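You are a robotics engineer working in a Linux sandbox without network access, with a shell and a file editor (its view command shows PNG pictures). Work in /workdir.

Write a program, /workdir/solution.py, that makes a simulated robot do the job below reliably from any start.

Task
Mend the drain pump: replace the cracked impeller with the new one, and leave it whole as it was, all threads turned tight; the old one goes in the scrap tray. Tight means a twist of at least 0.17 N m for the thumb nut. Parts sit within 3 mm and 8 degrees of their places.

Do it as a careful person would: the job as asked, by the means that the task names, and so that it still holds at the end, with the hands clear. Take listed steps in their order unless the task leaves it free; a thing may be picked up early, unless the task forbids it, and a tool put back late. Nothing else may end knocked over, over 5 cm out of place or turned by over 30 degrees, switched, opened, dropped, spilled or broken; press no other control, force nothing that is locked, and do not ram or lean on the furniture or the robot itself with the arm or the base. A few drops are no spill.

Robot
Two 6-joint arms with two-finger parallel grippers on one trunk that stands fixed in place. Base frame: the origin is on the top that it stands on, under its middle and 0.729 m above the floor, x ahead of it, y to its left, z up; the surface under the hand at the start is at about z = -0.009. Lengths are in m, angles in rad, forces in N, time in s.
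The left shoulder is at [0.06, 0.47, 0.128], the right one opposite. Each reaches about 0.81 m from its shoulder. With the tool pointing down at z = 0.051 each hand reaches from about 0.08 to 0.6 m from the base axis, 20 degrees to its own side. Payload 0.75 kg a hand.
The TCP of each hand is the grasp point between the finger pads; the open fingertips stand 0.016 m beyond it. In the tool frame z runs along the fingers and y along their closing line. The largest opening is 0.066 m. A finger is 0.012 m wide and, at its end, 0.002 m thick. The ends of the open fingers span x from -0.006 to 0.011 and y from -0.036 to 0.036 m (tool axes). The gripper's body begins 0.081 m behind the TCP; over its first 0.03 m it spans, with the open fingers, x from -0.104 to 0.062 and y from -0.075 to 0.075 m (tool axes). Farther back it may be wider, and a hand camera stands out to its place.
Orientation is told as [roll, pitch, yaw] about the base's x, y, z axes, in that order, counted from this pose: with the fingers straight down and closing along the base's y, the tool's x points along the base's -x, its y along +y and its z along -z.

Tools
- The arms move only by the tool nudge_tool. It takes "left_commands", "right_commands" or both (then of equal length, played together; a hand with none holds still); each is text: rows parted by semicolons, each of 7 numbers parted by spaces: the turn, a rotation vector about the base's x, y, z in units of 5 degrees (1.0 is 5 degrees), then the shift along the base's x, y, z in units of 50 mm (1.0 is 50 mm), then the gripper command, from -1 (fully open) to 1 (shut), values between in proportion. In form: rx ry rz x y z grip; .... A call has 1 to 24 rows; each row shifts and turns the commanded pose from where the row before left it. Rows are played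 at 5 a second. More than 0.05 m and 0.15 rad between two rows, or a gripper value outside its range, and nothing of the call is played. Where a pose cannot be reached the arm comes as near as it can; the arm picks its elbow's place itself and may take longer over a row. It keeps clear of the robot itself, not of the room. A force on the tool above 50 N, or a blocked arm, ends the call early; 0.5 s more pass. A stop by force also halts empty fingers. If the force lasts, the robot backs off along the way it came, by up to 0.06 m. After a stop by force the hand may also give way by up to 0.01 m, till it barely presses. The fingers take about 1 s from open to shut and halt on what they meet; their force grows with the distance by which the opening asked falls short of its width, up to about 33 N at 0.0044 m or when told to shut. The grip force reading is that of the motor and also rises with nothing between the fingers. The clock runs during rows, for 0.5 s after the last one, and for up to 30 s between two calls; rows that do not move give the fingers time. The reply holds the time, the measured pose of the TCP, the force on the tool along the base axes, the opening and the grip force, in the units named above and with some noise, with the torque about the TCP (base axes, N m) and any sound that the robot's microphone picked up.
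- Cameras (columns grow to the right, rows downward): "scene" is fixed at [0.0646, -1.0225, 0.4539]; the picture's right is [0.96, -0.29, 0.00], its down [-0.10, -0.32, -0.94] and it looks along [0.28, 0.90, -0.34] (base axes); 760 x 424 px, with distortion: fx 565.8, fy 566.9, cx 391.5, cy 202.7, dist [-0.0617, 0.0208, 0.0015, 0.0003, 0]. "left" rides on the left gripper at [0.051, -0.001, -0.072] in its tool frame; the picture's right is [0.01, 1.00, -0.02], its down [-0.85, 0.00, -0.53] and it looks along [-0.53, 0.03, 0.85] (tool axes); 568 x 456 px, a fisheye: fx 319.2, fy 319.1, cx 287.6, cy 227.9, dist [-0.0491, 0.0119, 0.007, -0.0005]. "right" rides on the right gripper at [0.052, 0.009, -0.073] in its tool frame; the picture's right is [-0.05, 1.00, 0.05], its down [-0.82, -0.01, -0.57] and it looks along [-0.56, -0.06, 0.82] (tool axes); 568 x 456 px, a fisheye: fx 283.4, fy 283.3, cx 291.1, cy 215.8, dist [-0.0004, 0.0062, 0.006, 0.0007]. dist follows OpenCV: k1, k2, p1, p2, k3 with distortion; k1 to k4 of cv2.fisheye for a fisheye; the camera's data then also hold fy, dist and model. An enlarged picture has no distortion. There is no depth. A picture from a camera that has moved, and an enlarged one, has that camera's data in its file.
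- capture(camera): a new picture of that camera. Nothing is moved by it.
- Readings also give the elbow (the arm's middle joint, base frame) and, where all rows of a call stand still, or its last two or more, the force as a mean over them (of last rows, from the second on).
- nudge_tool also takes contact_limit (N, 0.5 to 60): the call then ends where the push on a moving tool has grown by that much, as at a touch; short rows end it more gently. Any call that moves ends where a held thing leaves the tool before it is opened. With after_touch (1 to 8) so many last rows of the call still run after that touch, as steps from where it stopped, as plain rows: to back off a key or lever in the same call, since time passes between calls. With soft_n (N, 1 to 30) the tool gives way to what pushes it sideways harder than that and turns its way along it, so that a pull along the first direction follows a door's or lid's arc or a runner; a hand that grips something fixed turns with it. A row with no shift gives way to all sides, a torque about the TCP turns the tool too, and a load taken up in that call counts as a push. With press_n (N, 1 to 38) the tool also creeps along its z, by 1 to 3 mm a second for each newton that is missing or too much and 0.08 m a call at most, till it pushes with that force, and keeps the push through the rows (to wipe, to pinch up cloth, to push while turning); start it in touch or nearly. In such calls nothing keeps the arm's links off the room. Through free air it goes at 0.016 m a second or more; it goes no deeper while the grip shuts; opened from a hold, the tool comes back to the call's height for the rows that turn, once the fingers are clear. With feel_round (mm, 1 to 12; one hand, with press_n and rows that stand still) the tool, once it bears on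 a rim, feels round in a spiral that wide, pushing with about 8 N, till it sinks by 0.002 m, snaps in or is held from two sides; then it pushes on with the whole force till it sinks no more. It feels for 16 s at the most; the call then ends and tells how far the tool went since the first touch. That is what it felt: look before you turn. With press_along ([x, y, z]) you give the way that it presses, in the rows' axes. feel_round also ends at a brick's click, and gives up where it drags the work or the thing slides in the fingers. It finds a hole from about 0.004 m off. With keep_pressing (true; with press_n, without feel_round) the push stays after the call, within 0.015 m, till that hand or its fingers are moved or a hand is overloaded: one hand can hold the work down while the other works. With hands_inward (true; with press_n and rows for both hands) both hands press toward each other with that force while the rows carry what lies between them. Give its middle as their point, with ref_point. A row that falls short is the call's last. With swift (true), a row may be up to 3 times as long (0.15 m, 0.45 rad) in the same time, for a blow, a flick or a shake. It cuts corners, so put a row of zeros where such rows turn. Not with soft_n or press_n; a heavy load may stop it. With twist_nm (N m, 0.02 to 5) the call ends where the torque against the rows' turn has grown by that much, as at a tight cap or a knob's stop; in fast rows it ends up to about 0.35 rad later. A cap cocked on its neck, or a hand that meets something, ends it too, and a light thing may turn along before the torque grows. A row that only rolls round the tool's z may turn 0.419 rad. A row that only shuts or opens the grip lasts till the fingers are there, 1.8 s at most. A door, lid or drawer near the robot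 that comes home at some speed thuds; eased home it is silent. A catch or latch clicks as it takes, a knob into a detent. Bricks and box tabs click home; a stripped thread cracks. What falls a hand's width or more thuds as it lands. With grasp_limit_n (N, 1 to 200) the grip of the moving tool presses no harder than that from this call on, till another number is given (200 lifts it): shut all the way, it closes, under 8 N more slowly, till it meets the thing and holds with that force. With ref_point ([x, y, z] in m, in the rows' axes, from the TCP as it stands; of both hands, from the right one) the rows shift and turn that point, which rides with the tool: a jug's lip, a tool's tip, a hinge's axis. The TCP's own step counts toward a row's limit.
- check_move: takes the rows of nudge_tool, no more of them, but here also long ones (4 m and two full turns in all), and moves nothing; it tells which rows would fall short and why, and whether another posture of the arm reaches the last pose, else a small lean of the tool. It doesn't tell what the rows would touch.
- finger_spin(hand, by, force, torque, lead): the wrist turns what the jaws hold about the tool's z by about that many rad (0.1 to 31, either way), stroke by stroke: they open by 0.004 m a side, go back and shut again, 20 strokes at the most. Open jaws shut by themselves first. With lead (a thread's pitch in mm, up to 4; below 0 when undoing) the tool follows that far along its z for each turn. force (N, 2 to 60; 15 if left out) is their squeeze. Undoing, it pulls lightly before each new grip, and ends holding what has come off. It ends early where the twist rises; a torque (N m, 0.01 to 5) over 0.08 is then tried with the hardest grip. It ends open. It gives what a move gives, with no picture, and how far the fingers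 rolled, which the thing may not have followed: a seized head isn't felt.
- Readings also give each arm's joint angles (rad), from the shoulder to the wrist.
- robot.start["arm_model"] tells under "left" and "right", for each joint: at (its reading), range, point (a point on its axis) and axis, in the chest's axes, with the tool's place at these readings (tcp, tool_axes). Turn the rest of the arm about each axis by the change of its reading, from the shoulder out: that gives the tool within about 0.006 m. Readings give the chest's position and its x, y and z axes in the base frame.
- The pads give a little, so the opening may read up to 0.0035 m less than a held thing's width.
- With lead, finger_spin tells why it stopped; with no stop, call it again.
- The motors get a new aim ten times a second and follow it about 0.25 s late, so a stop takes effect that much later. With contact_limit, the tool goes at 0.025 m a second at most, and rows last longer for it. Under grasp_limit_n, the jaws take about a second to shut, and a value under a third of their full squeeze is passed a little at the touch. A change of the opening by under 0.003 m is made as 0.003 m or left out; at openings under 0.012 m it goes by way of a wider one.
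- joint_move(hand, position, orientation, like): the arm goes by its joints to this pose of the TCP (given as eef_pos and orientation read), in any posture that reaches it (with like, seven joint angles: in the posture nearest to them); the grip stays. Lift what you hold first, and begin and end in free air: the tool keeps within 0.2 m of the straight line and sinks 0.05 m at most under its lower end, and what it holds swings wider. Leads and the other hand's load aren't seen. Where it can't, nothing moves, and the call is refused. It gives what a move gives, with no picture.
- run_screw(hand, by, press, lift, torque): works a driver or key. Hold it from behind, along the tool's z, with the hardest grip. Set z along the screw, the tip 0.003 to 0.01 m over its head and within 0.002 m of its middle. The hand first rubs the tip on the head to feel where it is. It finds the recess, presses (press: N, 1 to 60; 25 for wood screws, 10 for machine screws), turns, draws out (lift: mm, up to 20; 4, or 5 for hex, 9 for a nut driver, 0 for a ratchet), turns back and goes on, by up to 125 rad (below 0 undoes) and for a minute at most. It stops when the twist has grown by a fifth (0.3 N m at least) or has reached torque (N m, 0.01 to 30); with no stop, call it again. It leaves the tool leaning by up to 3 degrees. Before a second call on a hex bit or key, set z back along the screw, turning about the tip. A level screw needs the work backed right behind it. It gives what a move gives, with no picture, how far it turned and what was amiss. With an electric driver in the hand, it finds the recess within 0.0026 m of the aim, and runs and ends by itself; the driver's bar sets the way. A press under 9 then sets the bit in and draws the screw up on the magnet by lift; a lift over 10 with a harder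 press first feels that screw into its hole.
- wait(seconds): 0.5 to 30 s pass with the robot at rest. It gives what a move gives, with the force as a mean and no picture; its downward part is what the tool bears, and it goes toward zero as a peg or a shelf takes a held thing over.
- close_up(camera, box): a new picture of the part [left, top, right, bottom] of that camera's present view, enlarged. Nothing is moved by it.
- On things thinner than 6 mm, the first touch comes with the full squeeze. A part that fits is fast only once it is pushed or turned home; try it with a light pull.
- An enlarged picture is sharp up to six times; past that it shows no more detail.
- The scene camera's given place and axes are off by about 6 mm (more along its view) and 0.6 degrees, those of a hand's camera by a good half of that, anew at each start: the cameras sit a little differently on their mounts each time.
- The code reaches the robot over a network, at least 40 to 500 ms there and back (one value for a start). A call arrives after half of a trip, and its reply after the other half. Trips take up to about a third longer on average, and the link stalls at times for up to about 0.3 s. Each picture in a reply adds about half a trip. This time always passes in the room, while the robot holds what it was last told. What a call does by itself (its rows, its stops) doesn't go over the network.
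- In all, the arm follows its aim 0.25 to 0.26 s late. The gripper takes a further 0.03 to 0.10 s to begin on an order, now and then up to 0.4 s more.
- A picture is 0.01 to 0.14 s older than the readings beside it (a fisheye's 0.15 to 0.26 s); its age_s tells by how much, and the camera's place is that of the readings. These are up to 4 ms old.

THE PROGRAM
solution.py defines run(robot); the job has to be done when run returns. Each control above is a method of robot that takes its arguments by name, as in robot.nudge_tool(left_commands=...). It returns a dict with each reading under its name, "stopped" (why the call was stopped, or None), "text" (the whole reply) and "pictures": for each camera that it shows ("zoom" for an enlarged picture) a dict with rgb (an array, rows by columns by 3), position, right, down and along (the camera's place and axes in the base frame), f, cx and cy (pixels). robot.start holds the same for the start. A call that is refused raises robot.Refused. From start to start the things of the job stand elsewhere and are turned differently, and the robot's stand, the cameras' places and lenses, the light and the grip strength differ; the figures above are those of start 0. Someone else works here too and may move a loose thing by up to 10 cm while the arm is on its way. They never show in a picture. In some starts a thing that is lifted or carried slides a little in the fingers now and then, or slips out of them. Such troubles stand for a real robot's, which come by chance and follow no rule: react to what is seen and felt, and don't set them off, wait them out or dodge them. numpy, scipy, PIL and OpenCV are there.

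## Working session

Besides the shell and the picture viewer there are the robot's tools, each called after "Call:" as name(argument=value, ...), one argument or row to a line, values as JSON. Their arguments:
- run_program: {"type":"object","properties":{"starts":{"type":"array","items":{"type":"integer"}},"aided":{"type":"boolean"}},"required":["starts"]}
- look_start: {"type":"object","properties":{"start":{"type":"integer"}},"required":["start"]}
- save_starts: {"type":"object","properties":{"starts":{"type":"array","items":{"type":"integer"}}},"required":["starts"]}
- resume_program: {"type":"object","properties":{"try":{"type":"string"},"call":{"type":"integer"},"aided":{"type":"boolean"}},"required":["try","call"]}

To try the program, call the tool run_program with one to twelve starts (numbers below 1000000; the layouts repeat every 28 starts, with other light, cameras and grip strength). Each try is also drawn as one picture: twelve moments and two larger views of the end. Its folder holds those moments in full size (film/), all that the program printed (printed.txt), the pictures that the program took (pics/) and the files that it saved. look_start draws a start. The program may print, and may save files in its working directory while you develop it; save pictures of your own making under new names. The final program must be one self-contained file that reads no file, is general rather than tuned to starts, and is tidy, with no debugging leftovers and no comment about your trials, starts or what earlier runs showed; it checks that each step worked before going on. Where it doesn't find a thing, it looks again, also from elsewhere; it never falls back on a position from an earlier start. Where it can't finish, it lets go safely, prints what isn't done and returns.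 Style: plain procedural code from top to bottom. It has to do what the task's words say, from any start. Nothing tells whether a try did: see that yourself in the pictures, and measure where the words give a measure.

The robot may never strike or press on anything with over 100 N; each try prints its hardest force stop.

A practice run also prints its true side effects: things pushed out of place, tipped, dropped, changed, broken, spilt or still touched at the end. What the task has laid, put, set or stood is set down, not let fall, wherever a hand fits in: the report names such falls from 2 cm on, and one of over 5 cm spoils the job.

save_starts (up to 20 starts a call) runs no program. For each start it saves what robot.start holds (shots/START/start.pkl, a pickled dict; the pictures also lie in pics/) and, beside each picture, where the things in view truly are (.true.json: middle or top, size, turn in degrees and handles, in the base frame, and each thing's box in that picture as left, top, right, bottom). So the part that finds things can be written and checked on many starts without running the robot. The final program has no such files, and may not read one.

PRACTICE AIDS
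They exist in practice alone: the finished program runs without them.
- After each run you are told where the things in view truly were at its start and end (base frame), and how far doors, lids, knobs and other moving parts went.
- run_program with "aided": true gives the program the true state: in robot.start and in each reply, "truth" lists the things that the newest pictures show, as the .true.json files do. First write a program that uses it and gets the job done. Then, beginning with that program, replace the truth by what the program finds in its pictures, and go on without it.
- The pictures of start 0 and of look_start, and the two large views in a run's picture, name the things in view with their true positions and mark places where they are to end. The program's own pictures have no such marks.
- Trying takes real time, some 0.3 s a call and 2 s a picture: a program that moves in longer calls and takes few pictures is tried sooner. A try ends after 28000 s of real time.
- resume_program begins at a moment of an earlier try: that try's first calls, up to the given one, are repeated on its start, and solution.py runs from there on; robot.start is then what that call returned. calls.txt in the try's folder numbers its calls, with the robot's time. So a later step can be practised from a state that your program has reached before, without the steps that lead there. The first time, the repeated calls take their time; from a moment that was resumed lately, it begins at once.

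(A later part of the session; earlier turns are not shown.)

```bash
cd /workdir && cat src/d_motion.py src/e_look.py
```

```text
# ---------------------------------------------------------------- the arms

JOINTS = [0, 1, 3, 4, 5, 6]
USUAL_JOINTS = np.array([1.1, 0.3, 1.3, 0.0, 1.6, 0.8])
DEAD_BAND = np.array([0.005, 0.0115, 0.01, 0.0015, 0.001, 0.006])
JITTER = np.array([0.0012, 0.002, 0.003, 0.001, 0.001, 0.002])
STIFFNESS = np.array([75.0, 250.0, 190.0, 65.0, 90.0, 15.0])

# The calibration holds, for each arm, joint offsets, their drift with the angle and the camera's error on its
# mount; then the size of the pump's parts and the pump's place (x, y, z, yaw).
SLOTS = {"left": 0, "right": 18}
SCALE, PUMP = 36, slice(37, 41)
ARM_SPREAD = [0.02, 0.012, 0.015, 0.05, 0.035, 0.04] + [0.008] * 5 + [0.002] + [0.0003] * 3 + [0.002] * 3


def forward(arm, q):
    """The tool's pose at these joint angles, and its Jacobian."""
    model = arm["model"]
    T, axes, points = arm["chest"], [], []
    for angle, j in zip(q, JOINTS):
        axis, point = unit(np.array(model["axis"][j])), np.array(model["point"][j])
        axes.append(T[:3, :3] @ axis)
        points.append(apply(T, point))
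        R = rot(axis * (angle - model["at"][j]))
        T = T @ pose(point - R @ point, R)
    T = T @ pose(model["tcp"], squared(np.transpose(model["tool_axes"])))
    return T, np.c_[np.cross(axes, T[:3, 3] - points), axes].T


def squared(R):
    u, _, vt = np.linalg.svd(R)
    return u @ vt


def within_range(arm, q):
    low, high = np.array(arm["model"]["range"])[JOINTS].T
    return np.clip(q, low + [0.02, 0.02, 0.3, 0.02, 0.02, 0.02], high - 0.02)


def joints_for(arm, T, q):
    """The joint angles near q that bring the tool to T, or as near to it as the arm reaches."""
    weights = np.array([1, 1, 1, 0.2, 0.2, 0.2])
    for _ in range(40):
        now, J = forward(arm, q)
        miss, J = minus(T, now) * weights, J * weights[:, None]
        for _ in range(3):
            step = np.linalg.solve(J.T @ J + 1e-6 * np.eye(6), J.T @ miss)
            J = J * (np.abs(within_range(arm, q + np.sign(step)) - within_range(arm, q)) > 1e-9)
        q, before = within_range(arm, q + step / max(1.0, np.abs(step).max() / 0.3)), q
        if size(q - before) < 1e-6:
            break
    return q


def joint_error(x, arm, q):
    own = x[SLOTS[arm["name"]]:]
    return own[:6] + own[6:12] * (q - USUAL_JOINTS)


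def tool_pose(job, arm, x=None):
    """Where the tool truly is."""
    x = job["x"] if x is None else x
    return forward(arm, arm["q"] + joint_error(x, arm, arm["q"]))[0]


def camera_mount(job, arm, x=None):
    x = job["x"] if x is None else x
    return plus(np.eye(4), x[SLOTS[arm["name"]]:][12:18]) @ arm["camera"]


def camera_pose(job, arm, x=None):
    return tool_pose(job, arm, x) @ camera_mount(job, arm, x)


def hand(position, yaw, lean=(0, 0, 0)):
    """A tool pose with the fingers down."""
    return pose(position, rot(lean) @ rot(UP * yaw) @ FINGERS_DOWN)


def hand_angles(arm, T):
    """The yaw (within the wrist's range) and the lean of a tool pose."""
    lean = swing(UP, -T[:3, 2])
    facing = heading(arm, T[:3, 3])
    return facing + wrap(yaw_of(lean.T @ T[:3, :3]) - facing), rotvec(lean)


def heading(arm, point):
    """The yaw at which the wrist stands in the middle of its range over that point."""
    return float(np.arctan2(point[1] - arm["shoulder"][1], point[0] - arm["shoulder"][0]))


def distance(arm, point):
    return size(np.asarray(point)[:2] - arm["shoulder"][:2])


def take_readings(job, reply):
    for name, arm in job["arms"].items():
        roll, pitch, yaw = reply[name + "_orientation"]
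        arm["read"] = pose(reply[name + "_eef_pos"], rot((0, 0, yaw)) @ rot((0, pitch, 0)) @ rot((roll, 0, 0)) @ FINGERS_DOWN)
        rounded = np.array(reply[name + "_joint angles"])[JOINTS]
        T, J = forward(arm, rounded)
        arm["q"] = rounded + np.linalg.solve(J.T @ J + 0.02 ** 2 * np.eye(6), J.T @ minus(arm["read"], T))
        arm["gap"] = reply[name + "_finger_gap"]
        arm["force"] = np.array(reply[name + "_contact_force"])
        arm["torque"] = np.array(reply[name + "_ft_torque"])
    return reply


def sag(arm, q):
    """By how much each joint's aim has to lead it to bear the arm's weight."""
    forearm = np.sin(q[1] + q[2])
    return np.array([0, -0.013 * forearm - 0.019 * np.sin(q[1]), -0.012 * forearm, 0, 0.002, 0]) + arm["trim"]


def note_lead(arm):
    """Where each joint's aim stands in the band of its friction, from -1 to 1."""
    arm["lead"] = np.clip((arm["aim"] - arm["q"] - sag(arm, arm["q"])) / DEAD_BAND, -1, 1)


def play(job, arm, aims, grips=None, **options):
    """Plays a row for each set of joint aims. False if the twist asked for in the options ended it early."""
    rows = []
    for q, grip in zip(aims, grips or [arm["grip"]] * len(aims)):
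        T = forward(arm, q)[0]
        step = minus(T, forward(arm, arm["aim"])[0])
        only_roll = size(np.cross(step[3:], T[:3, 2])) < 0.008
        count = int(max(size(step[:3]) / 0.048, size(step[3:]) / (0.41 if only_roll else 0.145))) + 1
        numbers = np.r_[step[3:] / (5 * DEG * count), step[:3] / (0.05 * count), grip]
        rows += [" ".join(f"{n:.5f}" for n in numbers)] * count
        arm["aim"], arm["grip"] = q, grip
    for first in range(0, len(rows), 24):
        commands = {arm["name"] + "_commands": "; ".join(rows[first:first + 24])}
        reply = take_readings(job, job["robot"].nudge_tool(**commands, **options))
        if reply["stopped"]:
            log("STOPPED", reply["stopped"])  #D
            arm["aim"] = arm["q"] + sag(arm, arm["q"])
            note_lead(arm)
            if options and ("twist" in reply["stopped"] or "torque" in reply["stopped"]):
                return False
            raise InterruptedError(reply["stopped"])
    trace(job, arm, reply)  #D
    if arm["holds"] and arm["gap"] < 0.3 * PARTS[arm["holds"]]["width"] * MM:
        raise InterruptedError(f"the {arm['holds']} slipped out of the fingers")
    return True


def glide(job, arm, goals, pace=0.03):
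    """Moves the tool through free air in straight lines between true poses, by about pace metres a row."""
    now, last, lead = tool_pose(job, arm), arm["q"], arm["lead"]
    q = last + joint_error(job["x"], arm, last)
    aims = []
    for goal in goals:
        (yaw0, lean0), (yaw1, lean1) = hand_angles(arm, now), hand_angles(arm, goal)
        shift = goal[:3, 3] - now[:3, 3]
        count = int(max(size(shift) / pace, np.hypot(yaw1 - yaw0, size(lean1 - lean0)) / 0.09)) + 2
        for share in (1 - np.cos(np.pi * np.arange(1, count + 1) / count)) / 2:
            q = joints_for(arm, hand(now[:3, 3] + share * shift, yaw0 + share * (yaw1 - yaw0), lean0 + share * (lean1 - lean0)), q)
            station = q - joint_error(job["x"], arm, q - joint_error(job["x"], arm, q))
            lead, last = np.clip(lead + (station - last) / 0.003, -1, 1), station
            aims.append(within_range(arm, station + sag(arm, station) + 0.8 * DEAD_BAND * lead))
        now = goal
    play(job, arm, aims + aims[-1:])
    found = arm["aim"] - arm["q"] - sag(arm, arm["q"])
    log("    glide", arm["name"], "miss", (minus(tool_pose(job, arm), now)[:3] * 1000).round(1), "lead", lead.round(1), (found * 1000).round(0), "trim", (arm["trim"] * 1000).round(0))  #D
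    arm["trim"] = arm["trim"] + 0.3 * np.clip(found - DEAD_BAND * lead, -0.012, 0.012)
    note_lead(arm)


def miss_of(job, arm, goal, tip):
    """The shift and turn that would take the point tip beyond the TCP to where goal has it."""
    return minus(goal @ pose(UP * tip), tool_pose(job, arm) @ pose(UP * tip))


def inch(job, arm, miss, tip, allowed):
    """Makes one short move of the point tip beyond the TCP, sparing the joints that stick as far as is allowed."""
    now, J = forward(arm, arm["q"] + joint_error(job["x"], arm, arm["q"]))
    J = np.r_[J[:3] + np.cross(J[3:].T, now[:3, 2] * tip).T, J[3:]] / allowed[:, None]
    choices = []
    for pick in range(16):
        used = np.array([pick & 1, pick & 2, pick & 4, 1, 1, pick & 8]) > 0
        step = np.zeros(6)
        step[used] = np.linalg.lstsq(J[:, used], miss / allowed, rcond=None)[0]
        left = np.abs(miss / allowed - J @ step).max()
        choices.append((max(left - 0.7, 0) * 20 + left + 0.3 * np.sum((J * JITTER)[:, used] ** 2), step))
    step = min(choices, key=lambda c: c[0])[1]
    lead = np.where(np.abs(step) > 0.0004, np.sign(step), np.clip(arm["lead"], -0.6, 0.6))
    start, slack = arm["q"], 0.85 * DEAD_BAND * (lead - arm["lead"])
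    count = int(size(miss[:3]) / (3 * MM)) + 1
    play(job, arm, [within_range(arm, arm["aim"] + slack + step * min(k / count, 1)) for k in range(1, count + 2)])
    slid = arm["q"] - start
    arm["lead"] = np.where(np.abs(slid) > 0.0025, np.sign(slid), np.clip(arm["lead"] + (step + slack - slid) / DEAD_BAND, -1, 1))


def settle(job, arm, goal, tip=FINGERTIP, across=0.4 * MM, height=1.5 * MM, turn=0.5 * DEG):
    """Brings the point tip beyond the TCP to where goal has it."""
    allowed = np.array([across, across, height, 0.7 * DEG, 0.7 * DEG, turn])
    for _ in range(8):
        miss = miss_of(job, arm, goal, tip)
        log("    settle", (miss * 1000).round(1))  #D
        if (np.abs(miss) < allowed).all():
            break
        inch(job, arm, miss, tip, allowed)


def creep(job, arm, goal, tip=FINGERTIP, stride=8 * MM, force=5.0, steer=True):
    """Goes straight up or down to goal in short strides, till force resists. Gives the way that is left."""
    allowed = np.array([0.5 * MM, 0.5 * MM, 0.8 * MM, 0.7 * DEG, 0.7 * DEG, 1.0 * DEG])
    miss = miss_of(job, arm, goal, tip)
    way, behind, drag = np.sign(miss[2]), 0.0, 3.0
    while way * miss[2] > 0.8 * MM:
        before = way * miss[2]
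        asked = min(stride, max(0.7 * before, min(before, 2.5 * MM)))
        inch(job, arm, np.r_[miss[:2] * steer, way * asked, miss[3:5], miss[5] * steer], tip, allowed)
        miss = miss_of(job, arm, goal, tip)
        behind = max(behind + asked - before + way * miss[2], 0)
        resistance = -way * arm["force"][2]
        log("    creep", (miss * 1000).round(1), "behind %.1f" % (behind * 1000), "F", arm["force"])  #D
        if behind < 1.2 * MM:
            drag = np.clip(resistance, 2, 6)
        elif behind > 2 * MM and resistance > drag + force or behind > (8 + force / 2) * MM:
            break
    return way * miss[2]


def grip_for(gap):
    return float(np.clip(1 - 2 * gap / WIDEST, -1, 1))


def set_fingers(job, arm, gap):
    if abs(grip_for(gap) - arm["grip"]) > 0.02:
        play(job, arm, [arm["aim"]] * 2, [grip_for(gap)] * 2)


def ease(job, arm, gap=None):
    """Stops pushing and lets the arm hang where it is; then opens the fingers to gap."""
    aim = arm["q"] + sag(arm, arm["q"]) + DEAD_BAND * (0, -0.4, 0, 0, 0, 0)
    arm["holds"] = arm["holds"] if gap is None else None
    play(job, arm, [aim] * 3, [arm["grip"]] * 2 + [arm["grip"] if gap is None else grip_for(gap)])
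    note_lead(arm)


def push(job, arm, newtons):
    """Bears straight down on what the hand touches."""
    torques = -newtons * forward(arm, arm["q"] + joint_error(job["x"], arm, arm["q"]))[1][2]
    lead = torques / STIFFNESS + DEAD_BAND * np.clip(torques / 0.5, -0.5, 0.5)
    play(job, arm, [within_range(arm, arm["q"] + sag(arm, arm["q"]) + lead)] * 3)
    note_lead(arm)
    state(job, arm, "push %g" % newtons)  #D


def wrist_angle(arm):
    return arm["side"] * arm["aim"][5]


def roll(job, arm, to, rise=0.0, pace=0.4, **options):
    """Rolls the wrist to the angle to (anticlockwise from above), round the axis of a nut between the pads."""
    first, turn = arm["aim"], to - wrist_angle(arm)
    start, J = forward(arm, first)
    count = int(abs(turn) / pace) + 1
    aims = []
    for share in np.arange(1, count + 1) / count:
        orbit = apply(start @ level((NUT_AXIS, 0, 0), -turn * share), (-NUT_AXIS, 0, 0)) - start[:3, 3]
        wrist = np.linalg.solve(J[:2, 3:5], orbit[:2])
        aims.append(first + np.r_[0, rise * share / J[2, 1], 0, wrist, arm["side"] * turn * share])
    whole = play(job, arm, aims + aims[-1:] * 2, **options)
    note_lead(arm)
    state(job, arm, "roll %.2f" % (arm["side"] * arm["q"][5]))  #D
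    return whole


# ---------------------------------------------------------------- looking with the hands' cameras

# How far a fit may stray from its guess: across, in height, in tilt and in turn.
FREE = (0.02, 0.02, 5 * DEG, 5 * DEG)


def mm(job):
    """The length, in metres, of a model's millimetre."""
    return job["x"][SCALE] * MM


def pump_pose(job, x=None):
    place = (job["x"] if x is None else x)[PUMP]
    return level(place[:3], place[3])


def pump_shape(job, without=()):
    pieces = list(MOTOR)
    for name in job["fitted"]:
        if name not in without:
            pieces += placed(PARTS[name]["pieces"], pose(PARTS[name]["seat"]))
    return shape(pieces, job["x"][SCALE])


def part_shape(job, name):
    return shape(TRAY) if name == "tray" else shape(PARTS[name]["pieces"], job["x"][SCALE])


def seat(job, name):
    return pump_pose(job) @ pose(np.array(PARTS[name]["seat"]) * mm(job))


def zoom(job, arm, points, margin):
    """An enlarged picture of these points (camera frame) and the margin round them."""
    points = points[points[:, 2] > 0.02]
    if not len(points):
        points = np.array([[0, 0, 0.1]])
    flat, extra = points[:, :2] / points[:, 2:], margin / points[:, 2:]
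    low, high = np.clip((flat - extra).min(axis=0), -1.2, 1.0), np.clip((flat + extra).max(axis=0), -1.0, 1.2)
    corners = pixels(arm["lens"], np.array([[a[0], b[1], 1] for a in (low, high) for b in (low, high)]))
    first = np.array([corners[:2, 0].max(), corners[::2, 1].max()])
    last = np.array([corners[2:, 0].min(), corners[1::2, 1].min()])
    frame = np.array(arm["lens"]["rgb"].shape[1::-1]) - 1
    first = np.clip(np.minimum(first, (first + last) / 2 - 20), 0, frame - 40)
    last = np.clip(last, first + 40, frame)
    reply = job["robot"].close_up(camera=arm["name"], box=[int(v) for v in np.r_[first, last]])
    return prepared(reply["pictures"]["zoom"])


def in_the_way(job, arm, held=True, pump=None):
    """What may hide a thing from the hand's camera: the fingers, what they hold, and the pump."""
    back = inv(camera_mount(job, arm))
    blockers = [(finger_shape(arm["gap"]), back)]
    if held and arm["holds"]:
        blockers.append((part_shape(job, arm["holds"]), back @ arm["hold"]))
    if pump:
        blockers.append((pump, inv(camera_pose(job, arm)) @ pump_pose(job)))
    return blockers


def calibrate_camera(job, arm):
    """Finds the camera's true place on the hand from the outline of the fingers."""
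    for gap, yaw in ((WIDEST, 0.0), (0.05, -0.6), (WIDEST, -1.2)):
        glide(job, arm, [hand((0.22, 0.24 * arm["side"], 0.28), yaw * arm["side"])])
        set_fingers(job, arm, gap)
        back, fingers = inv(arm["camera"]), finger_shape(arm["gap"])
        picture = zoom(job, arm, apply(back, fingers["edges"][:, :3][fingers["edges"][:, 2] > 0]), 0.012)
        guesses = [shifted(back, UP * depth * MM) for depth in range(-24, 25, 2)]
        fits = search(picture, fingers, guesses, UP, 0.015, (), (4 * MM, 4 * MM, 0.12 * DEG, 0.12 * DEG), keep=4)
        if fits and fits[0]["score"] > 0.75:
            show(job, "fingers", picture, fingers, fits[0])  #D
            log("camera", minus(inv(fits[0]["pose"]), arm["camera"]) * 1000)  #D
            arm["camera"] = inv(fits[0]["pose"])
            return
    raise RuntimeError(f"the {arm['name']} camera does not show its fingers clearly")


def learn(job, arm, found, may_have_moved):
    """Corrects the calibration and the pump's place by a fit of the pump (a Kalman step)."""
    start, spread = job["x"], job["spread"].copy()
    offsets = SLOTS[arm["name"]] + np.arange(6)
    spread[offsets, offsets] += 0.0003 ** 2

    def surprise(x):
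        expected = inv(camera_pose(job, arm, x)) @ pump_pose(job, x)
        return minus(found["pose"], pose(expected[:3, 3] * start[SCALE] / x[SCALE], expected[:3, :3]))

    for loose in ([True] if may_have_moved else [False, True]):
        spread[PUMP, PUMP] += loose * np.diag([0.02, 0.02, 0.0001, 0.2]) ** 2
        x = start
        for _ in range(3):
            miss = surprise(x)
            H = np.transpose([(miss - surprise(x + step)) / 1e-6 for step in 1e-6 * np.eye(len(x))])
            noise = np.linalg.inv(found["info"] + np.eye(6)) + 0.0007 ** 2 * H[:, offsets] @ H[:, offsets].T
            weight = np.linalg.inv(H @ spread @ H.T + noise)
            miss = miss + H @ (x - start)
            x = start + spread @ H.T @ weight @ miss
        log("   learn", arm["name"], loose, "chi %.1f" % (miss @ weight @ miss), "pump", x[PUMP].round(4), "scale %.4f" % x[SCALE], (x[offsets] * 1000).round(0))  #D
        if miss @ weight @ miss < 60:
            spread -= spread @ H.T @ weight @ H @ spread
            job["x"], job["spread"] = x, (spread + spread.T) / 2
            return True
    return False


def look_at_pump(job, arm, span=0.008, may_have_moved=True, without=()):
    """Looks for the pump within span of where it was. Gives the picture if it is there."""
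    model, blockers = pump_shape(job, without), in_the_way(job, arm)
    view, was = inv(camera_pose(job, arm)), pump_pose(job)
    picture = zoom(job, arm, apply(view @ was, model["edges"][:, :3]), span)
    tiles = np.arange(-(span // 0.05), span // 0.05 + 1) * 0.06
    turns = np.arange(-1, 2) * 2.5 if span < 0.015 else np.arange(-7, 8) * 6
    guesses = [view @ shifted(was, (x, y, 0)) @ level((0, 0, 0), turn * DEG) for x in tiles for y in tiles for turn in turns]
    fits = search(picture, model, guesses, view[:3, 2], min(span, 0.04), blockers, FREE, 2 if span < 0.015 else 6)
    if fits and span >= 0.015:
        fits = [fit(picture, model, fits[0]["pose"], blockers, tie(UP, *FREE))]
    if fits: show(job, "pump", picture, model, fits[0], blockers)  #D
    if fits and fits[0]["score"] > 0.55 and fits[0]["count"] > (100 if may_have_moved else 50) and learn(job, arm, fits[0], may_have_moved):
        return picture
    return None


def calibrate_arm(job, arm):
    """Looks at the pump from several sides, which shows how the joints' readings are off and how large the parts are."""
    side, seen = arm["side"], 0
    for x, y, z, yaw in ((0.0, 0.11, 0.27, 0.2), (-0.05, 0.05, 0.21, -0.5), (0.03, 0.08, 0.21, 1.6),
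                         (0.0, 0.04, 0.185, 0.5), (-0.02, 0.08, 0.25, 0.9), (0.02, 0.1, 0.23, 0.0)):
        if seen < 4:
            glide(job, arm, [hand(pump_pose(job)[:3, 3] + (x, y * side, z), -yaw * side)])
            seen += bool(look_at_pump(job, arm, 0.012 if seen > 1 else 0.035, False) or look_at_pump(job, arm, 0.11))
    if seen < 4:
        raise RuntimeError(f"the {arm['name']} camera does not show the pump clearly")
```

```bash
cd /workdir && cat src/f_find.py src/g_handle.py
```

```text
# ---------------------------------------------------------------- finding loose things and free places

LOOSE = (0.01, 0.008, 10 * DEG, 10 * DEG)
HELD = (3 * MM, 3 * MM, 4 * DEG, 4 * DEG)
BOARD = 0.011
TWINS = {"old impeller": "new impeller", "new impeller": "old impeller", "left nut": "right nut", "right nut": "left nut"}


def travel(job, arm, goal):
    """Goes to goal at a height at which the fingers, and what they hold, clear the pump."""
    now = tool_pose(job, arm)
    hang = max(FINGERTIP, arm["hold"][2, 3] if arm["holds"] else 0)
    top = max([STUD_TOP] + [PARTS[name]["seat"][2] + PARTS[name]["top"] for name in job["fitted"]])
    height = pump_pose(job)[2, 3] + top * mm(job) + hang + 0.018
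    if size(goal[:2, 3] - now[:2, 3]) < 0.012 and size(minus(goal, now)[3:]) < 0.15:
        height = 0
    glide(job, arm, [shifted(T, UP * (height - T[2, 3])) for T in (now, goal) if T[2, 3] < height - 0.003] + [goal])


def rest(job, arm):
    goal = hand((0.2, 0.3 * arm["side"], 0.29), -0.7 * arm["side"])
    if size(minus(goal, tool_pose(job, arm))[:3]) > 0.03:
        travel(job, arm, goal)


def take_turn(job, name):
    """The arm of that name, with the other one out of its way."""
    rest(job, job["arms"]["left" if name == "right" else "right"])
    return job["arms"][name]


def overlook(job, arm, spot, reach):
    """A picture from high above of what lies within reach of a spot on the table."""
    yaw = heading(arm, spot)
    x, y = np.clip(spot[:2] - 0.05 * rot(UP * yaw)[:2, 0], (0.12, -0.3), (0.33, 0.3))
    travel(job, arm, hand((x, arm["side"] * max(arm["side"] * y, 0.02), 0.28), yaw))
    if not arm["holds"]:
        set_fingers(job, arm, WIDEST)
    return zoom(job, arm, apply(inv(camera_pose(job, arm)), spot + ring(reach, 0, count=12)[:, :3]), 0)


def see_pump(job, arm, without=()):
    """Brings the pump's place up to date; a pump that is far from where it was interrupts the step."""
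    was = pump_pose(job)
    if not (look_at_pump(job, arm, without=without) or look_at_pump(job, arm, 0.035, without=without)):
        raise InterruptedError("the pump is not to be seen in its place")
    if size(minus(pump_pose(job), was) * [1, 1, 1, 0.05, 0.05, 0.05]) > 0.012:
        raise InterruptedError("the pump has moved")


def find_pump(job, arm):
    for x, y in ((0, 0.03), (-0.06, 0.1), (0.06, 0.1)):
        overlook(job, arm, pump_pose(job)[:3, 3] + (x, y * arm["side"], 0), 0.1)
        if look_at_pump(job, arm) or look_at_pump(job, arm, 0.11):
            return
    raise RuntimeError("the pump cannot be found standing upright")


def turned(T, name, span, step):
    """T turned about its own axis by up to span each way, as far as its symmetry tells turns apart."""
    turns = PARTS[name]["turns"] if name in PARTS else 2
    span = min(span, np.pi / turns) if turns else 0
    count = int(np.ceil(span / step))
    return [T @ level((0, 0, 0), angle) for angle in np.linspace(-span, span, 2 * count + 1)]


def radius_of(model):
    return float(np.linalg.norm(model["edges"][:, :2], axis=1).max())


def match(job, arm, name, guesses, span, turn, slack, picture=None):
    """The best fit of a thing within span and turn of the guessed poses; "at" is its pose in the base frame."""
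    model, view = part_shape(job, name), inv(camera_pose(job, arm))
    blockers, up = in_the_way(job, arm, arm["holds"] != name, pump_shape(job, [name])), view[:3, 2]
    picture = picture or zoom(job, arm, apply(view @ guesses[0], model["edges"][:, :3]), span)
    radius = radius_of(model) * picture["f"] / max((view @ guesses[0])[2, 3], 0.03)
    cell = int(np.clip(radius / 22, 2, 6))
    starts = [view @ T for guess in guesses for T in turned(guess, name, turn, 1.8 * cell / radius)]
    fits = search(picture, model, starts, up, span, blockers, slack, 3 + len(guesses) // 2, cell)
    if fits and "nut" in name and radius > 90:
        model = shape(KNURLED_NUT, job["x"][SCALE])
        starts = [fits[0]["pose"] @ level((0, 0, 0), angle * DEG) for angle in range(0, 360, 3)]
        fits = search(picture, model, starts, up, 1.2 * MM, blockers, slack)
    if not fits:
        return {"score": 0.0, "at": guesses[0], "picture": picture}
    starts = [pose(fits[0]["pose"][:3, 3] * far, fits[0]["pose"][:3, :3]) for far in (0.97, 0.985, 1, 1.015, 1.03)]
    best = max(fits[:1] + search(picture, model, starts, up, 1 * MM, blockers, slack, 5, 2), key=lambda f: f["score"])
    show(job, name, picture, model, best, blockers)  #D
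    share = min(best["count"] / (0.2 * len(model["edges"])), 1)
    return dict(best, at=inv(view) @ best["pose"], score=best["score"] * share, picture=picture)


def tint(colours):
    logs = np.log(np.asarray(colours, float) + 10)
    return logs - logs.mean(axis=-1, keepdims=True)


def is_twin(job, name, found):
    """Whether a match is the other part of the same shape: the other nut by its place, an impeller by its colour."""
    other = TWINS.get(name)
    if "impeller" in name:
        hub = pixels(found["picture"], apply(found["pose"], ring(5.7, 21)[:, :3] * mm(job)))
        seen = np.median(tint(sample(found["picture"]["rgb"], hub)), axis=0)
        own = job["tints"].setdefault(name, seen)
        if other in job["tints"] and size(seen - job["tints"][other]) < size(seen - own) - 0.1:
            return True
    return other in job["lying"] and size(found["at"][:2, 3] - job["lying"][other][:2, 3]) < 0.012


def locate(job, arm, name, T, span=0.012):
    """Looks whether a loose thing lies within span of T, flat or aslant, and notes how it lies."""
    found = match(job, arm, name, [T], span, 8 * DEG, LOOSE)
    if found["score"] < 0.7:
        flat = level(np.r_[T[:2, 3], pump_pose(job)[2, 3]], yaw_of(T))
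        slants = [plus(flat, np.r_[-UP * 0.003, axis]) for axis in ring(0.38, 0, count=8)[:, :3]] * (name != "tray")
        again = match(job, arm, name, [flat, shifted(flat, -UP * BOARD)] + slants, span, 30 * DEG, LOOSE, found["picture"])
        found = max(found, again, key=lambda f: f["score"])
    log("   locate", name, "%.2f" % found["score"], found["at"][:3, 3].round(4), "yaw %.1f tilt %.1f" % (yaw_of(found["at"]) / DEG, tilt_of(found["at"]) / DEG))  #D
    if found["score"] < 0.55 or is_twin(job, name, found):
        return False
    job["lying"][name] = found["at"] if tilt_of(found["at"]) > 3 * DEG else level(found["at"][:3, 3], yaw_of(found["at"]))
    return True


def hunt(job, arm, name, last):
    """Searches the table for a loose thing, first round the pose last and then farther off."""
    model, z = part_shape(job, name), pump_pose(job)[2, 3]
    spots = [np.array([x, y * arm["side"], z]) for x in (0.08, 0.22, 0.36) for y in (0.0, 0.15, 0.3)]
    for spot in [np.r_[last[:2, 3], z]] + sorted(spots, key=lambda s: size(s - last[:3, 3])):
        picture = overlook(job, arm, spot, 0.12 + radius_of(model))
        view, blockers = inv(camera_pose(job, arm)), in_the_way(job, arm, pump=pump_shape(job))
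        radius = radius_of(model) * picture["f"] / apply(view, spot)[2]
        tiles = [level(spot + (x, y, 0), yaw_of(last)) for x in (-0.09, -0.03, 0.03, 0.09) for y in (-0.09, -0.03, 0.03, 0.09)]
        cell = 2 if radius < 40 else 3
        starts = [view @ T for tile in tiles for T in turned(tile, name, np.pi, 2.5 * cell / radius)]
        tried = []
        for found in search(picture, model, starts, view[:3, 2], 0.035, blockers, LOOSE, 24, cell):
            T = inv(view) @ found["pose"]
            if found["score"] > 0.25 and len(tried) < 4 and all(size(T[:3, 3] - other) > 0.012 for other in tried):
                show(job, "hunt " + name, picture, model, found, blockers)  #D
                tried.append(T[:3, 3])
                if locate(job, arm, name, T):
                    return
    raise RuntimeError(f"the {name} cannot be found lying upright")


def see_hold(job, arm):
    """Measures how the held part sits in the fingers."""
    name, tool = arm["holds"], tool_pose(job, arm)
    found = match(job, arm, name, [tool @ arm["hold"]], 5 * MM, 3 * DEG, HELD)
    if found["score"] < 0.65:
        pads = tool @ pose(UP * 0.011)
        slid = [pads @ pose(UP * down * MM, rot((0, angle * DEG, 0))) @ inv(pads) @ tool @ arm["hold"]
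                for down in (0, 4) for angle in (0, -7, 7, -14, 14, -22, 22)]
        found = max(found, match(job, arm, name, slid, 8 * MM, 9 * DEG, HELD), key=lambda f: f["score"])
    if found["score"] < 0.5:
        raise InterruptedError(f"the {name} is not to be seen in the fingers")
    log("   hold", name, (minus(inv(tool) @ found["at"], arm["hold"]) * 1000).round(1))  #D
    arm["hold"] = inv(tool) @ found["at"]


def see_seated(job, arm, name, height=0.0):
    """The pose, counted from its seat, of a part that is about height above it. None if it is not there."""
    guesses = [shifted(seat(job, name), UP * (height + more * MM)) for more in (0, -2, 2, 4)]
    found = match(job, arm, name, guesses, 4 * MM, 30 * DEG if "impeller" in name else 2 * DEG, HELD)
    T = inv(seat(job, name)) @ found["at"]
    log("   seated", name, "%.2f" % found["score"], (T[:3, 3] * 1000).round(2), "yaw %.1f tilt %.1f" % (yaw_of(T) / DEG, tilt_of(T) / DEG))  #D
    return T if found["score"] > 0.5 and size(T[:2, 3]) < 3 * MM and not is_twin(job, name, found) else None


def obstacles(job, name):
    """Points on the mast, the pump and the loose things, but for the one named."""
    points = [ring(0.04 if z < 0.09 else 0.025, z, count=16)[:, :3] for z in np.arange(0, 0.3, 0.02)]
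    points.append(apply(pump_pose(job), pump_shape(job, [name])["edges"][::2, :3]))
    points += [apply(T, part_shape(job, other)["edges"][::2, :3]) for other, T in job["lying"].items() if other != name]
    return np.vstack(points)


def clearance(points, tool, gap):
    """How far the fingers, the camera and the gripper's body stay from these points."""
    own, half = apply(inv(tool), points) / MM, gap / 2 / MM
    boxes = [(-8, 12, half + 9, -2, 15.8), (-15, 16, half + 19, -24, -2), (-30, 24, half + 42, -81, -24),
             (25, 80, 28, -100, -52), (-104, 62, 75, -200, -81)]
    outside = [np.maximum(np.maximum((x0, -y, z0) - own, own - (x1, y, z1)), 0) for x0, x1, y, z0, z1 in boxes]
    return float(np.linalg.norm(outside, axis=2).min()) * MM


def grasp_pose(job, name, T, yaw, lean=0.0):
    """The tool's pose that has the part at T between the pads, the fingers pointing outward by lean."""
    tips = apply(T, UP * (PARTS[name]["tips"] * mm(job) + 0.004 * abs(lean)))
    R = swing(UP, T[:3, 2]) @ rot(UP * yaw) @ rot((0, -lean, 0)) @ FINGERS_DOWN
    return pose(tips, R) @ pose((-NUT_AXIS if "nut" in name else -PAD_MIDDLE, 0, -FINGERTIP))


def open_round(job, name):
    return min(PARTS[name]["width"] * mm(job) + 0.012, WIDEST)


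def way_to_hold(job, arm, name, T):
    """The yaw and lean with which the hand best takes a part at T, so that it also reaches the part's seat."""
    points, home = obstacles(job, name), seat(job, name)
    least = float(np.clip((distance(arm, home[:3, 3]) - 0.5) / 0.25, 0, 0.4)) * ("nut" not in name)
    if name in ("cover", "housing"):
        usual, turns = heading(arm, home[:3, 3]) + wrap(yaw_of(T) - yaw_of(home)), (0, -0.2, 0.2, -0.4, 0.4)
    elif name in job["fitted"]:
        usual, turns = yaw_of(home) - arm["side"] * 80 * DEG, (0,)
    else:
        usual, turns = heading(arm, T[:3, 3]), np.arange(-9, 10) * 0.3
    ways = []
    for turn in turns:
        for lean in (least, max(least, 0.15), max(least, 0.3)):
            room = clearance(points, grasp_pose(job, name, T, usual + turn, lean), open_round(job, name))
            ways.append((min(room / MM, 12) - abs(turn) - 8 * lean, usual + turn, lean, room))
    log("   way", name, np.round(max(ways), 3), "usual %.2f" % usual)  #D
    return max(ways)[1:]


def free_place(job, arm, name, wish):
    """A pose for a part on bare board, as near to wish (in the pump's frame) as there is room for it and the hand."""
    pump, cell = pump_pose(job), 0.004
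    middle = apply(pump, (0, 0.17 * arm["side"], 0))
    picture = overlook(job, arm, middle, 0.17)
    steps = np.arange(-45, 46) * cell
    grid = middle + np.stack(np.meshgrid(steps, steps, [0], indexing="ij"), axis=-1).reshape(-1, 3)
    points = apply(inv(camera_pose(job, arm)), grid)
    uv = pixels(picture, points)
    seen = ((uv > 0) & (uv < np.array(picture["rgb"].shape[1::-1]) - 1)).all(axis=1)
    for model, T in in_the_way(job, arm, pump=pump_shape(job)):
        seen &= ~hidden(model, apply(inv(T), points), inv(T)[:3, 3], 1 * MM)
    colours = sample(cv2.blur(picture["rgb"], (5, 5)), uv).astype(float)
    board = np.median(colours[seen & (np.abs(apply(inv(pump), grid)[:, :2]) < (0.1, 0.2)).all(axis=1)], axis=0)
    light = colours.sum(axis=1) / board.sum()
    bare = seen & (np.linalg.norm(tint(colours) - tint(board), axis=1) < 0.17) & (light > 0.45) & (light < 1.4)
    bare = np.pad(bare.reshape(len(steps), -1)[1:-1, 1:-1], 1).astype(np.uint8)
    room = cv2.distanceTransform(bare, cv2.DIST_L2, 5) * cell
    cv2.imwrite("d%04d_bare.jpg" % DEV["calls"], cv2.resize(np.hstack([colours.reshape(91, 91, 3), colours.reshape(91, 91, 3) * bare[..., None]])[::-1, ::-1, ::-1], None, fx=3, fy=3))  #D
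    outline, others = part_shape(job, name)["edges"][::4, :3], obstacles(job, name)
    ranked = []
    for spot in grid[room.ravel() > 0.02][::3]:
        cells = np.clip(np.round((apply(level(spot - middle, yaw_of(pump)), outline)) / cell).astype(int) + 45, 0, 90)
        spare = min(room[cells[:, 0], cells[:, 1]].min(), 0.016)
        if spare > 0:
            ranked.append((size(spot - apply(pump, wish)) - 4 * spare, level(spot, yaw_of(pump))))
    yaw, lean, _ = way_to_hold(job, arm, name, seat(job, name))
    for _, T in sorted(ranked, key=lambda r: r[0]):
        if clearance(others, grasp_pose(job, name, T, yaw, lean), open_round(job, name)) > 0.012:
            log("   place", name, apply(inv(pump), T[:3, 3]).round(3))  #D
            return T, yaw
    raise RuntimeError(f"there is no free place for the {name}")


# ---------------------------------------------------------------- handling parts

def shut_on(job, arm, name, T):
    """Shuts the fingers on the part that lies at T."""
    set_fingers(job, arm, 0)
    state(job, arm, "shut")  #D
    if abs(arm["gap"] + 1.5 * MM - PARTS[name]["width"] * mm(job)) > 3.5 * MM:
        ease(job, arm, open_round(job, name))
        raise InterruptedError(f"the fingers missed the {name}")
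    arm["holds"], arm["hold"] = name, inv(tool_pose(job, arm)) @ T


def over(job, name, grasp, gap):
    """The grasp drawn back along the fingers till their tips are gap above the part."""
    return grasp @ pose(-UP * ((PARTS[name]["top"] - PARTS[name]["tips"]) * mm(job) + gap))


def reach_down(job, arm, name, grasp):
    """Lowers the open fingers round a part."""
    settle(job, arm, shifted(grasp, UP * min(tool_pose(job, arm)[2, 3] - grasp[2, 3], 0.03)), across=1.5 * MM, height=5 * MM, turn=0.1)
    if creep(job, arm, grasp, stride=0.01) > 2.5 * MM:
        raise InterruptedError(f"the fingers met something above the {name}")
    settle(job, arm, grasp, across=1 * MM, height=1.3 * MM, turn=0.1)


def back_off(job, arm):
    glide(job, arm, [shifted(tool_pose(job, arm), UP * 0.035)], pace=0.012)


def holding_at(arm, T, yaw):
    """The tool's pose that has the held part at T, turned as near to yaw as the part's symmetry allows."""
    turns = PARTS[arm["holds"]]["turns"]
    turn = wrap(yaw - hand_angles(arm, T @ inv(arm["hold"]))[0])
    return T @ level((0, 0, 0), turn - wrap(turn, 2 * np.pi / turns) if turns else turn) @ inv(arm["hold"])


def pick_up(job, arm, name):
    for _ in range(5):
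        T = job["lying"][name]
        yaw, lean, room = way_to_hold(job, arm, name, T)
        travel(job, arm, shifted(grasp_pose(job, name, T, yaw, lean), UP * 0.035))
        set_fingers(job, arm, open_round(job, name))
        if not locate(job, arm, name, T):
            hunt(job, arm, name, T)
        elif size(minus(job["lying"][name], T)[:3]) < 0.008 and T[:3, 2] @ job["lying"][name][:3, 2] > 0.998:
            reach_down(job, arm, name, grasp_pose(job, name, job["lying"][name], yaw, lean))
            shut_on(job, arm, name, job["lying"][name])
            del job["lying"][name]
            glide(job, arm, [shifted(tool_pose(job, arm), UP * 0.02)], pace=0.008)
            see_hold(job, arm)
            return
    raise InterruptedError(f"the {name} does not lie still")


def set_down(job, arm, T, yaw):
    name = arm["holds"]
    travel(job, arm, holding_at(arm, shifted(T, UP * 0.035), yaw))
    see_hold(job, arm)
    goal, foot = holding_at(arm, T, yaw), arm["hold"][2, 3]
    glide(job, arm, [shifted(goal, UP * 0.025)])
    if creep(job, arm, shifted(goal, UP * 2 * MM), foot, 0.01) < 1 * MM:
        creep(job, arm, shifted(goal, -UP * 0.02), foot, 2.5 * MM, 3, steer=False)
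    job["lying"][name] = tool_pose(job, arm) @ arm["hold"]
    log("   set down", (minus(job["lying"][name], T)[:3] * 1000).round(1))  #D
    ease(job, arm, open_round(job, name))
    back_off(job, arm)
    if not locate(job, arm, name, job["lying"][name]):
        hunt(job, arm, name, job["lying"][name])


def draw_off(job, arm):
    """Lifts the held part off its shaft or studs, and makes sure that the pump stays behind."""
    name, start = arm["holds"], tool_pose(job, arm)
    ease(job, arm)
    clear = shifted(start, UP * (PARTS[name]["pin"] * mm(job) + 0.004 - (inv(seat(job, name)) @ start @ arm["hold"])[2, 3]))
    if creep(job, arm, clear, stride=6 * MM, force=18, steer=False) > 1 * MM:
        creep(job, arm, start, stride=4 * MM, steer=False)
        ease(job, arm, open_round(job, name))
        raise InterruptedError(f"the {name} does not come off")
    job["fitted"].remove(name)
    see_hold(job, arm)


def take_off(job, arm, name):
    yaw, lean, _ = way_to_hold(job, arm, name, seat(job, name))
    set_fingers(job, arm, open_round(job, name))
    travel(job, arm, shifted(grasp_pose(job, name, seat(job, name), yaw, lean), UP * 0.035))
    see_pump(job, arm)
    seated = see_seated(job, arm, name)
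    if seated is None:
        raise InterruptedError(f"the {name} is not to be seen on the pump")
    T = seat(job, name) @ level(seated[:3, 3], yaw_of(seated))
    reach_down(job, arm, name, grasp_pose(job, name, T, yaw, lean))
    if "nut" in name:
        unscrew(job, arm, name, seated[2, 3])
    else:
        shut_on(job, arm, name, T)
    draw_off(job, arm)


def put_on(job, arm):
    """Lowers the held part over its shaft or studs, down to its seat or, a nut, to the thread."""
    name = arm["holds"]
    pin = PARTS[name]["pin"] * mm(job)
    yaw = yaw_of(pump_pose(job)) - arm["side"] * 80 * DEG
    aside = rot(UP * heading(arm, pump_pose(job)[:3, 3])) @ (0.0, -0.05 * arm["side"], 0)
    if name in ("cover", "housing"):
        travel(job, arm, holding_at(arm, shifted(seat(job, name), aside + UP * (pin + 0.03)), yaw))
        see_pump(job, arm)
    travel(job, arm, holding_at(arm, shifted(seat(job, name), UP * (pin + 0.014)), yaw))
    for x, y in ((0, 0), (0, 0), (1, 0), (-1, 0), (0, 1), (0, -1)):
        if name not in ("cover", "housing"):
            see_pump(job, arm)
        else:
            look_at_pump(job, arm, may_have_moved=False)
        see_hold(job, arm)
        goal, foot = holding_at(arm, shifted(seat(job, name), (x * MM, y * MM, 0)), yaw), arm["hold"][2, 3]
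        if size(miss_of(job, arm, goal, foot)[3:]) > 0.05:
            glide(job, arm, [shifted(goal, UP * (pin + 0.014))])
        creep(job, arm, shifted(goal, UP * (pin + 4 * MM)), foot)
        settle(job, arm, shifted(goal, UP * (pin + 3 * MM)), foot, height=2 * MM, turn=(0.5 if name in ("cover", "housing") else 2) * DEG)
        if creep(job, arm, shifted(goal, UP * (pin - 5 * MM)), foot, 3 * MM, steer=False) < 2 * MM:
            break
        ease(job, arm)
        creep(job, arm, shifted(goal, UP * (pin + 8 * MM)), foot, steer=False)
    else:
        raise InterruptedError(f"the {name} does not go on")
    if "nut" in name:
        creep(job, arm, goal, foot, 2 * MM, 3, steer=False)
    else:
        creep(job, arm, shifted(goal, UP * 2 * MM), foot, 6 * MM, 20, steer=False)
        creep(job, arm, shifted(goal, -UP * 6 * MM), foot, 2.5 * MM, 15, steer=False)
        push(job, arm, 25)
    log("   put on", name, (miss_of(job, arm, goal, foot) * 1000).round(1))  #D
    job["fitted"].append(name)
    ease(job, arm, open_round(job, name))
```

```bash
cd /workdir && cat src/h_nuts.py src/y_job.py src/z_dev.py x7.py build.py
```

```text
# ---------------------------------------------------------------- the thumb nuts

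PITCH = 1.0 * MM
TIGHT = 0.29


def regrip_nut(job, arm, name, height, wrist):
    """Rolls the open hand back, looks how high the nut stands on its stud, and takes it again. Gives that height."""
    roll(job, arm, wrist)
    see_pump(job, arm, [name])
    seated = see_seated(job, arm, name, height)
    if seated is None:
        raise InterruptedError(f"the {name} is not to be seen on its stud")
    T = shifted(seat(job, name), UP * seated[2, 3])
    settle(job, arm, grasp_pose(job, name, T, hand_angles(arm, tool_pose(job, arm))[0]), 0.012, 0.8 * MM, 1.3 * MM, 0.2)
    shut_on(job, arm, name, T)
    return seated[2, 3]


def unscrew(job, arm, name, height):
    """Undoes the nut between the open fingers till it rises no more, and ends holding it."""
    stroke = PITCH * WRIST_END / np.pi
    ease(job, arm)
    for count in range(14):
        before, height = height, regrip_nut(job, arm, name, height, -WRIST_END)
        if count and height > 4 * MM and height - before < 0.45 * stroke:
            roll(job, arm, 0)
            return
        if height < 0.5 * MM:
            push(job, arm, 12)
            roll(job, arm, wrist_angle(arm) + 0.6, pace=0.08)
            ease(job, arm)
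        roll(job, arm, WRIST_END, stroke)
        ease(job, arm, open_round(job, name))
    raise RuntimeError(f"the {name} does not come undone")


def screw_down(job, arm, name):
    """Runs the nut between the open fingers down its thread and turns it tight, bearing on it to keep the pump still."""
    stroke, height, frictions = PITCH * WRIST_END / np.pi, 4 * MM, []
    for _ in range(16):
        height = regrip_nut(job, arm, name, height, WRIST_END)
        near = height < stroke + 0.6 * MM
        push(job, arm, 12 if near else 2)
        if not roll(job, arm, -WRIST_END, -stroke, 0.12 if near else 0.4, twist_nm=0.12 if near else 0.2) and near:
            break
        frictions.append(arm["torque"][2])
        ease(job, arm, open_round(job, name))
    else:
        raise RuntimeError(f"the {name} does not run down its thread")
    ease(job, arm, open_round(job, name))
    regrip_nut(job, arm, name, 0, 0.5)
    push(job, arm, 15)
    friction = np.median(frictions) if frictions else 0.1
    log("   friction", np.round(frictions, 2))  #D
    for _ in range(25):
        roll(job, arm, wrist_angle(arm) - 0.05)
        if arm["torque"][2] - friction > TIGHT:
            break
    ease(job, arm, open_round(job, name))
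    see_pump(job, arm, [name])
    see_seated(job, arm, name)


# ---------------------------------------------------------------- the job

def new_job(robot):
    start = robot.start
    spread = np.diag(ARM_SPREAD * 2 + [0.03, 0.1, 0.1, 0.008, 0.5]) ** 2
    job = {"robot": robot, "arms": {}, "x": np.r_[np.zeros(36), 0.96, 0.25, 0.0, 0.005, 0.0], "spread": spread,
           "fitted": ["old impeller", "housing", "cover", "left nut", "right nut"], "lying": {}, "tints": {}}
    chest = pose(start["chest position"], squared(np.transpose(start["chest axes"])))
    for name, side in (("left", 1), ("right", -1)):
        model = start["arm_model"][name]
        job["arms"][name] = {"name": name, "side": side, "model": model, "chest": chest, "lens": start["pictures"][name],
                             "shoulder": apply(chest, model["point"][1]), "trim": np.zeros(6), "lead": np.zeros(6),
                             "grip": -1.0, "holds": None, "hold": None}
    take_readings(job, start)
    for arm in job["arms"].values():
        lens = arm["lens"]
        arm["camera"] = inv(arm["read"]) @ pose(lens["position"], squared(np.c_[lens["right"], lens["down"], lens["along"]]))
        arm["aim"] = arm["q"] + sag(arm, arm["q"])
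    return job


def survey(job):
    """Calibrates both arms on the pump, and finds the new impeller and the tray."""
    left, right = job["arms"]["left"], job["arms"]["right"]
    calibrate_camera(job, left)
    calibrate_camera(job, right)
    for x, y, yaw in ((0.22, -0.12, 0.3), (0.16, -0.06, 0.8), (0.3, -0.1, 1.3)):
        glide(job, right, [hand((x, y, 0.3), yaw, (0.15, 0.35, 0))])
        if look_at_pump(job, right, 0.11):
            break
    else:
        raise RuntimeError("the pump cannot be found")
    calibrate_arm(job, right)
    hunt(job, right, "new impeller", pump_pose(job) @ pose((-0.07, -0.14, 0)))
    hunt(job, right, "tray", pump_pose(job) @ pose((0.04, -0.22, 0)))
    calibrate_arm(job, take_turn(job, "left"))


def lay_aside(job, arm, name, wish):
    T, yaw = free_place(job, arm, name, wish)
    take_off(job, arm, name)
    set_down(job, arm, T, yaw)


def scrap(job, arm, name):
    take_off(job, arm, name)
    overlook(job, arm, job["lying"]["tray"][:3, 3], 0.1)
    if not locate(job, arm, "tray", job["lying"]["tray"]):
        hunt(job, arm, "tray", job["lying"]["tray"])
    tray = job["lying"]["tray"]
    yaw = np.pi / 2 + wrap(yaw_of(tray), np.pi)
    set_down(job, arm, level(np.r_[tray[:2, 3] - (0.008, 0), pump_pose(job)[2, 3] + 0.004], 0), yaw)


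def refit(job, arm, name):
    pick_up(job, arm, name)
    put_on(job, arm)
    if "nut" in name:
        screw_down(job, arm, name)
    back_off(job, arm)
    see_pump(job, arm, [name])
    see_seated(job, arm, name)


STEPS = [(lay_aside, "left", "left nut", (0.1, 0.14, 0)), (lay_aside, "right", "right nut", (0.09, -0.1, 0)),
         (lay_aside, "left", "cover", (0.04, 0.21, 0)), (lay_aside, "left", "housing", (-0.05, 0.2, 0)),
         (scrap, "right", "old impeller"), (refit, "right", "new impeller"), (refit, "left", "housing"),
         (refit, "left", "cover"), (refit, "left", "left nut"), (refit, "right", "right nut")]


def run(robot):
    robot = Counted(robot)  #D
    job = new_job(robot)
    if "done" not in job:
        survey(job)
        job["done"] = 0
    for step, side, *what in STEPS[job["done"]:]:
        checkpoint(job, "s%d" % job["done"])  #D
        step(job, take_turn(job, side), *what)
        job["done"] += 1
    checkpoint(job, "end")  #D
    for arm in job["arms"].values():
        rest(job, arm)
import os, pickle, time, base64  #D
np.set_printoptions(precision=4, suppress=True, linewidth=200)  #D
DEV = {"n": 0, "calls": 0, "trace": [], "t0": time.time(), "truth": None}  #D
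def log(*a):  #D
    with open("log.txt", "a") as f: print("[%d]" % DEV["calls"], *a, file=f)  #D
def trace(job, arm, reply):  #D
    DEV["trace"].append((DEV["calls"], arm["name"], arm["aim"].copy(), arm["q"].copy(), arm["force"], arm["torque"], arm["gap"], arm["holds"]))  #D
    extra = [l for l in reply["text"].split("\n") if not l.startswith(("left_", "right_", "chest", "clock", "left joints", "right joints"))]  #D
    if extra: log("TEXT", extra)  #D
def state(job, arm, tag=""):  #D
    T = inv(pump_pose(job)) @ tool_pose(job, arm) @ pose((0, 0, FINGERTIP))  #D
    log("  *", tag, arm["name"], "tip", (T[:3, 3] / mm(job)).round(1), "lean", (T[:2, 2] / DEG).round(1), "F", arm["force"], "M", arm["torque"], "gap", arm["gap"], "lead", ((arm["aim"] - arm["q"] - sag(arm, arm["q"])) * 1000).round(0))  #D
def tell(*names):  #D
    for t in DEV["truth"] or []:  #D
        if any(n in t["name"] for n in names) and "centre" in t: log("   TRUE", t["name"], t["centre"], t.get("yaw"), t.get("tilt"), t.get("foot_top_z"), t["size"])  #D
def show(job, tag, picture, model, found, blockers=()):  #D
    DEV["n"] += 1  #D
    im = picture["rgb"][:, :, ::-1].copy()  #D
    rows = visible(picture, model, found["pose"], blockers)  #D
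    if len(rows):  #D
        _, uv, n = projected(picture, rows, found["pose"]); o, st = edges_across(picture, uv, n, 3)  #D
        for (u, v), g in zip(uv, (st * (abs(o) < 1.3)).max(1) > .25): cv2.circle(im, (int(u * 16), int(v * 16)), 12, (0, 255, 0) if g else (0, 0, 255), -1, cv2.LINE_AA, 4)  #D
    name = "d%04d_%03d_%s" % (DEV["calls"], DEV["n"], tag.replace(" ", "_"))  #D
    cv2.putText(im, "%.2f %d" % (found["score"], found["count"]), (5, 40), 0, .7, (0, 255, 255), 2)  #D
    cv2.imwrite(name + ".jpg", im, [cv2.IMWRITE_JPEG_QUALITY, 85])  #D
    meta = {k: picture[k] for k in ("f", "cx", "cy", "position")}  #D
    with open("views.pkl", "ab") as f: pickle.dump(dict(name=name, tag=tag, meta=meta, found=found, scale=job["x"][SCALE], fitted=list(job["fitted"]), blockers=[({k: m[k] for k in ("faces", "first")}, T) for m, T in blockers]), f)  #D
    log("  saw", name, "score %.2f" % found["score"], found["count"])  #D
def checkpoint(job, tag):  #D
    log("CHECKPOINT", tag, "real %.0f s" % (time.time() - DEV["t0"]))  #D
    keep = dict(job, robot=None, arms={k: dict(a, lens=dict(a["lens"], rgb=np.zeros(a["lens"]["rgb"].shape[:2] + (0,)))) for k, a in job["arms"].items()})  #D
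    with open("states.pkl", "ab") as f: pickle.dump((DEV["calls"], tag, keep), f)  #D
    pickle.dump(DEV["trace"], open("trace.pkl", "wb"))  #D
class Counted:  #D
    def __init__(s, robot): s.r = robot; s.start = robot.start; s.Refused = robot.Refused  #D
    def __getattr__(s, k):  #D
        def f(**a):  #D
            DEV["calls"] += 1  #D
            r = getattr(s.r, k)(**a)  #D
            DEV["truth"] = r.get("truth")  #D
            return r  #D
        return f  #D
_nj=new_job
def new_job(robot):
    job=_nj(robot);job['tints']={};job['done']=4;right=job['arms']['right']
    for a in job['arms'].values(): a['trim']=np.zeros(6);note_lead(a)
    hunt(job, right, "new impeller", pump_pose(job) @ pose((-0.07, -0.14, 0)))
    hunt(job, right, "tray", pump_pose(job) @ pose((0.04, -0.22, 0)))
    free_place(job,right,'right nut',(0.09, -0.1, 0))
    return job
import sys,re,glob,pickle,base64
# build.py [final] [extra.py] [resume=run:call]
args=sys.argv[1:]
final='final' in args
fs=sorted(glob.glob('/workdir/src/[a-y]_*.py'))
src=''.join(open(f).read() for f in fs)
if final:
    src=''.join(l for l in src.splitlines(True) if not l.rstrip().endswith('#D')).rstrip()+'\n'
else:
    src+='\n'+open('/workdir/src/z_dev.py').read()
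    for a in args:
        if a.startswith('resume='):
            run,call=a[7:].split(':');f=open(f'/workdir/runs/{run}/states.pkl','rb')
            while True:
                c,tag,job=pickle.load(f)
                if str(c)==call or tag==call: break
            print('resume at call',c,tag)
            src+='\ndef new_job(robot):\n    job=pickle.loads(base64.b64decode(%r));job["robot"]=robot;DEV["calls"]=%d;take_readings(job,robot.start) if "left_eef_pos" in robot.start else 0\n    return job\n'%(base64.b64encode(pickle.dumps(job)),c)
    for a in args:
        if a.endswith('.py'): src+='\n'+open(a).read()
compile(src,'solution.py','exec')
open('/workdir/solution.py','w').write(src)
```

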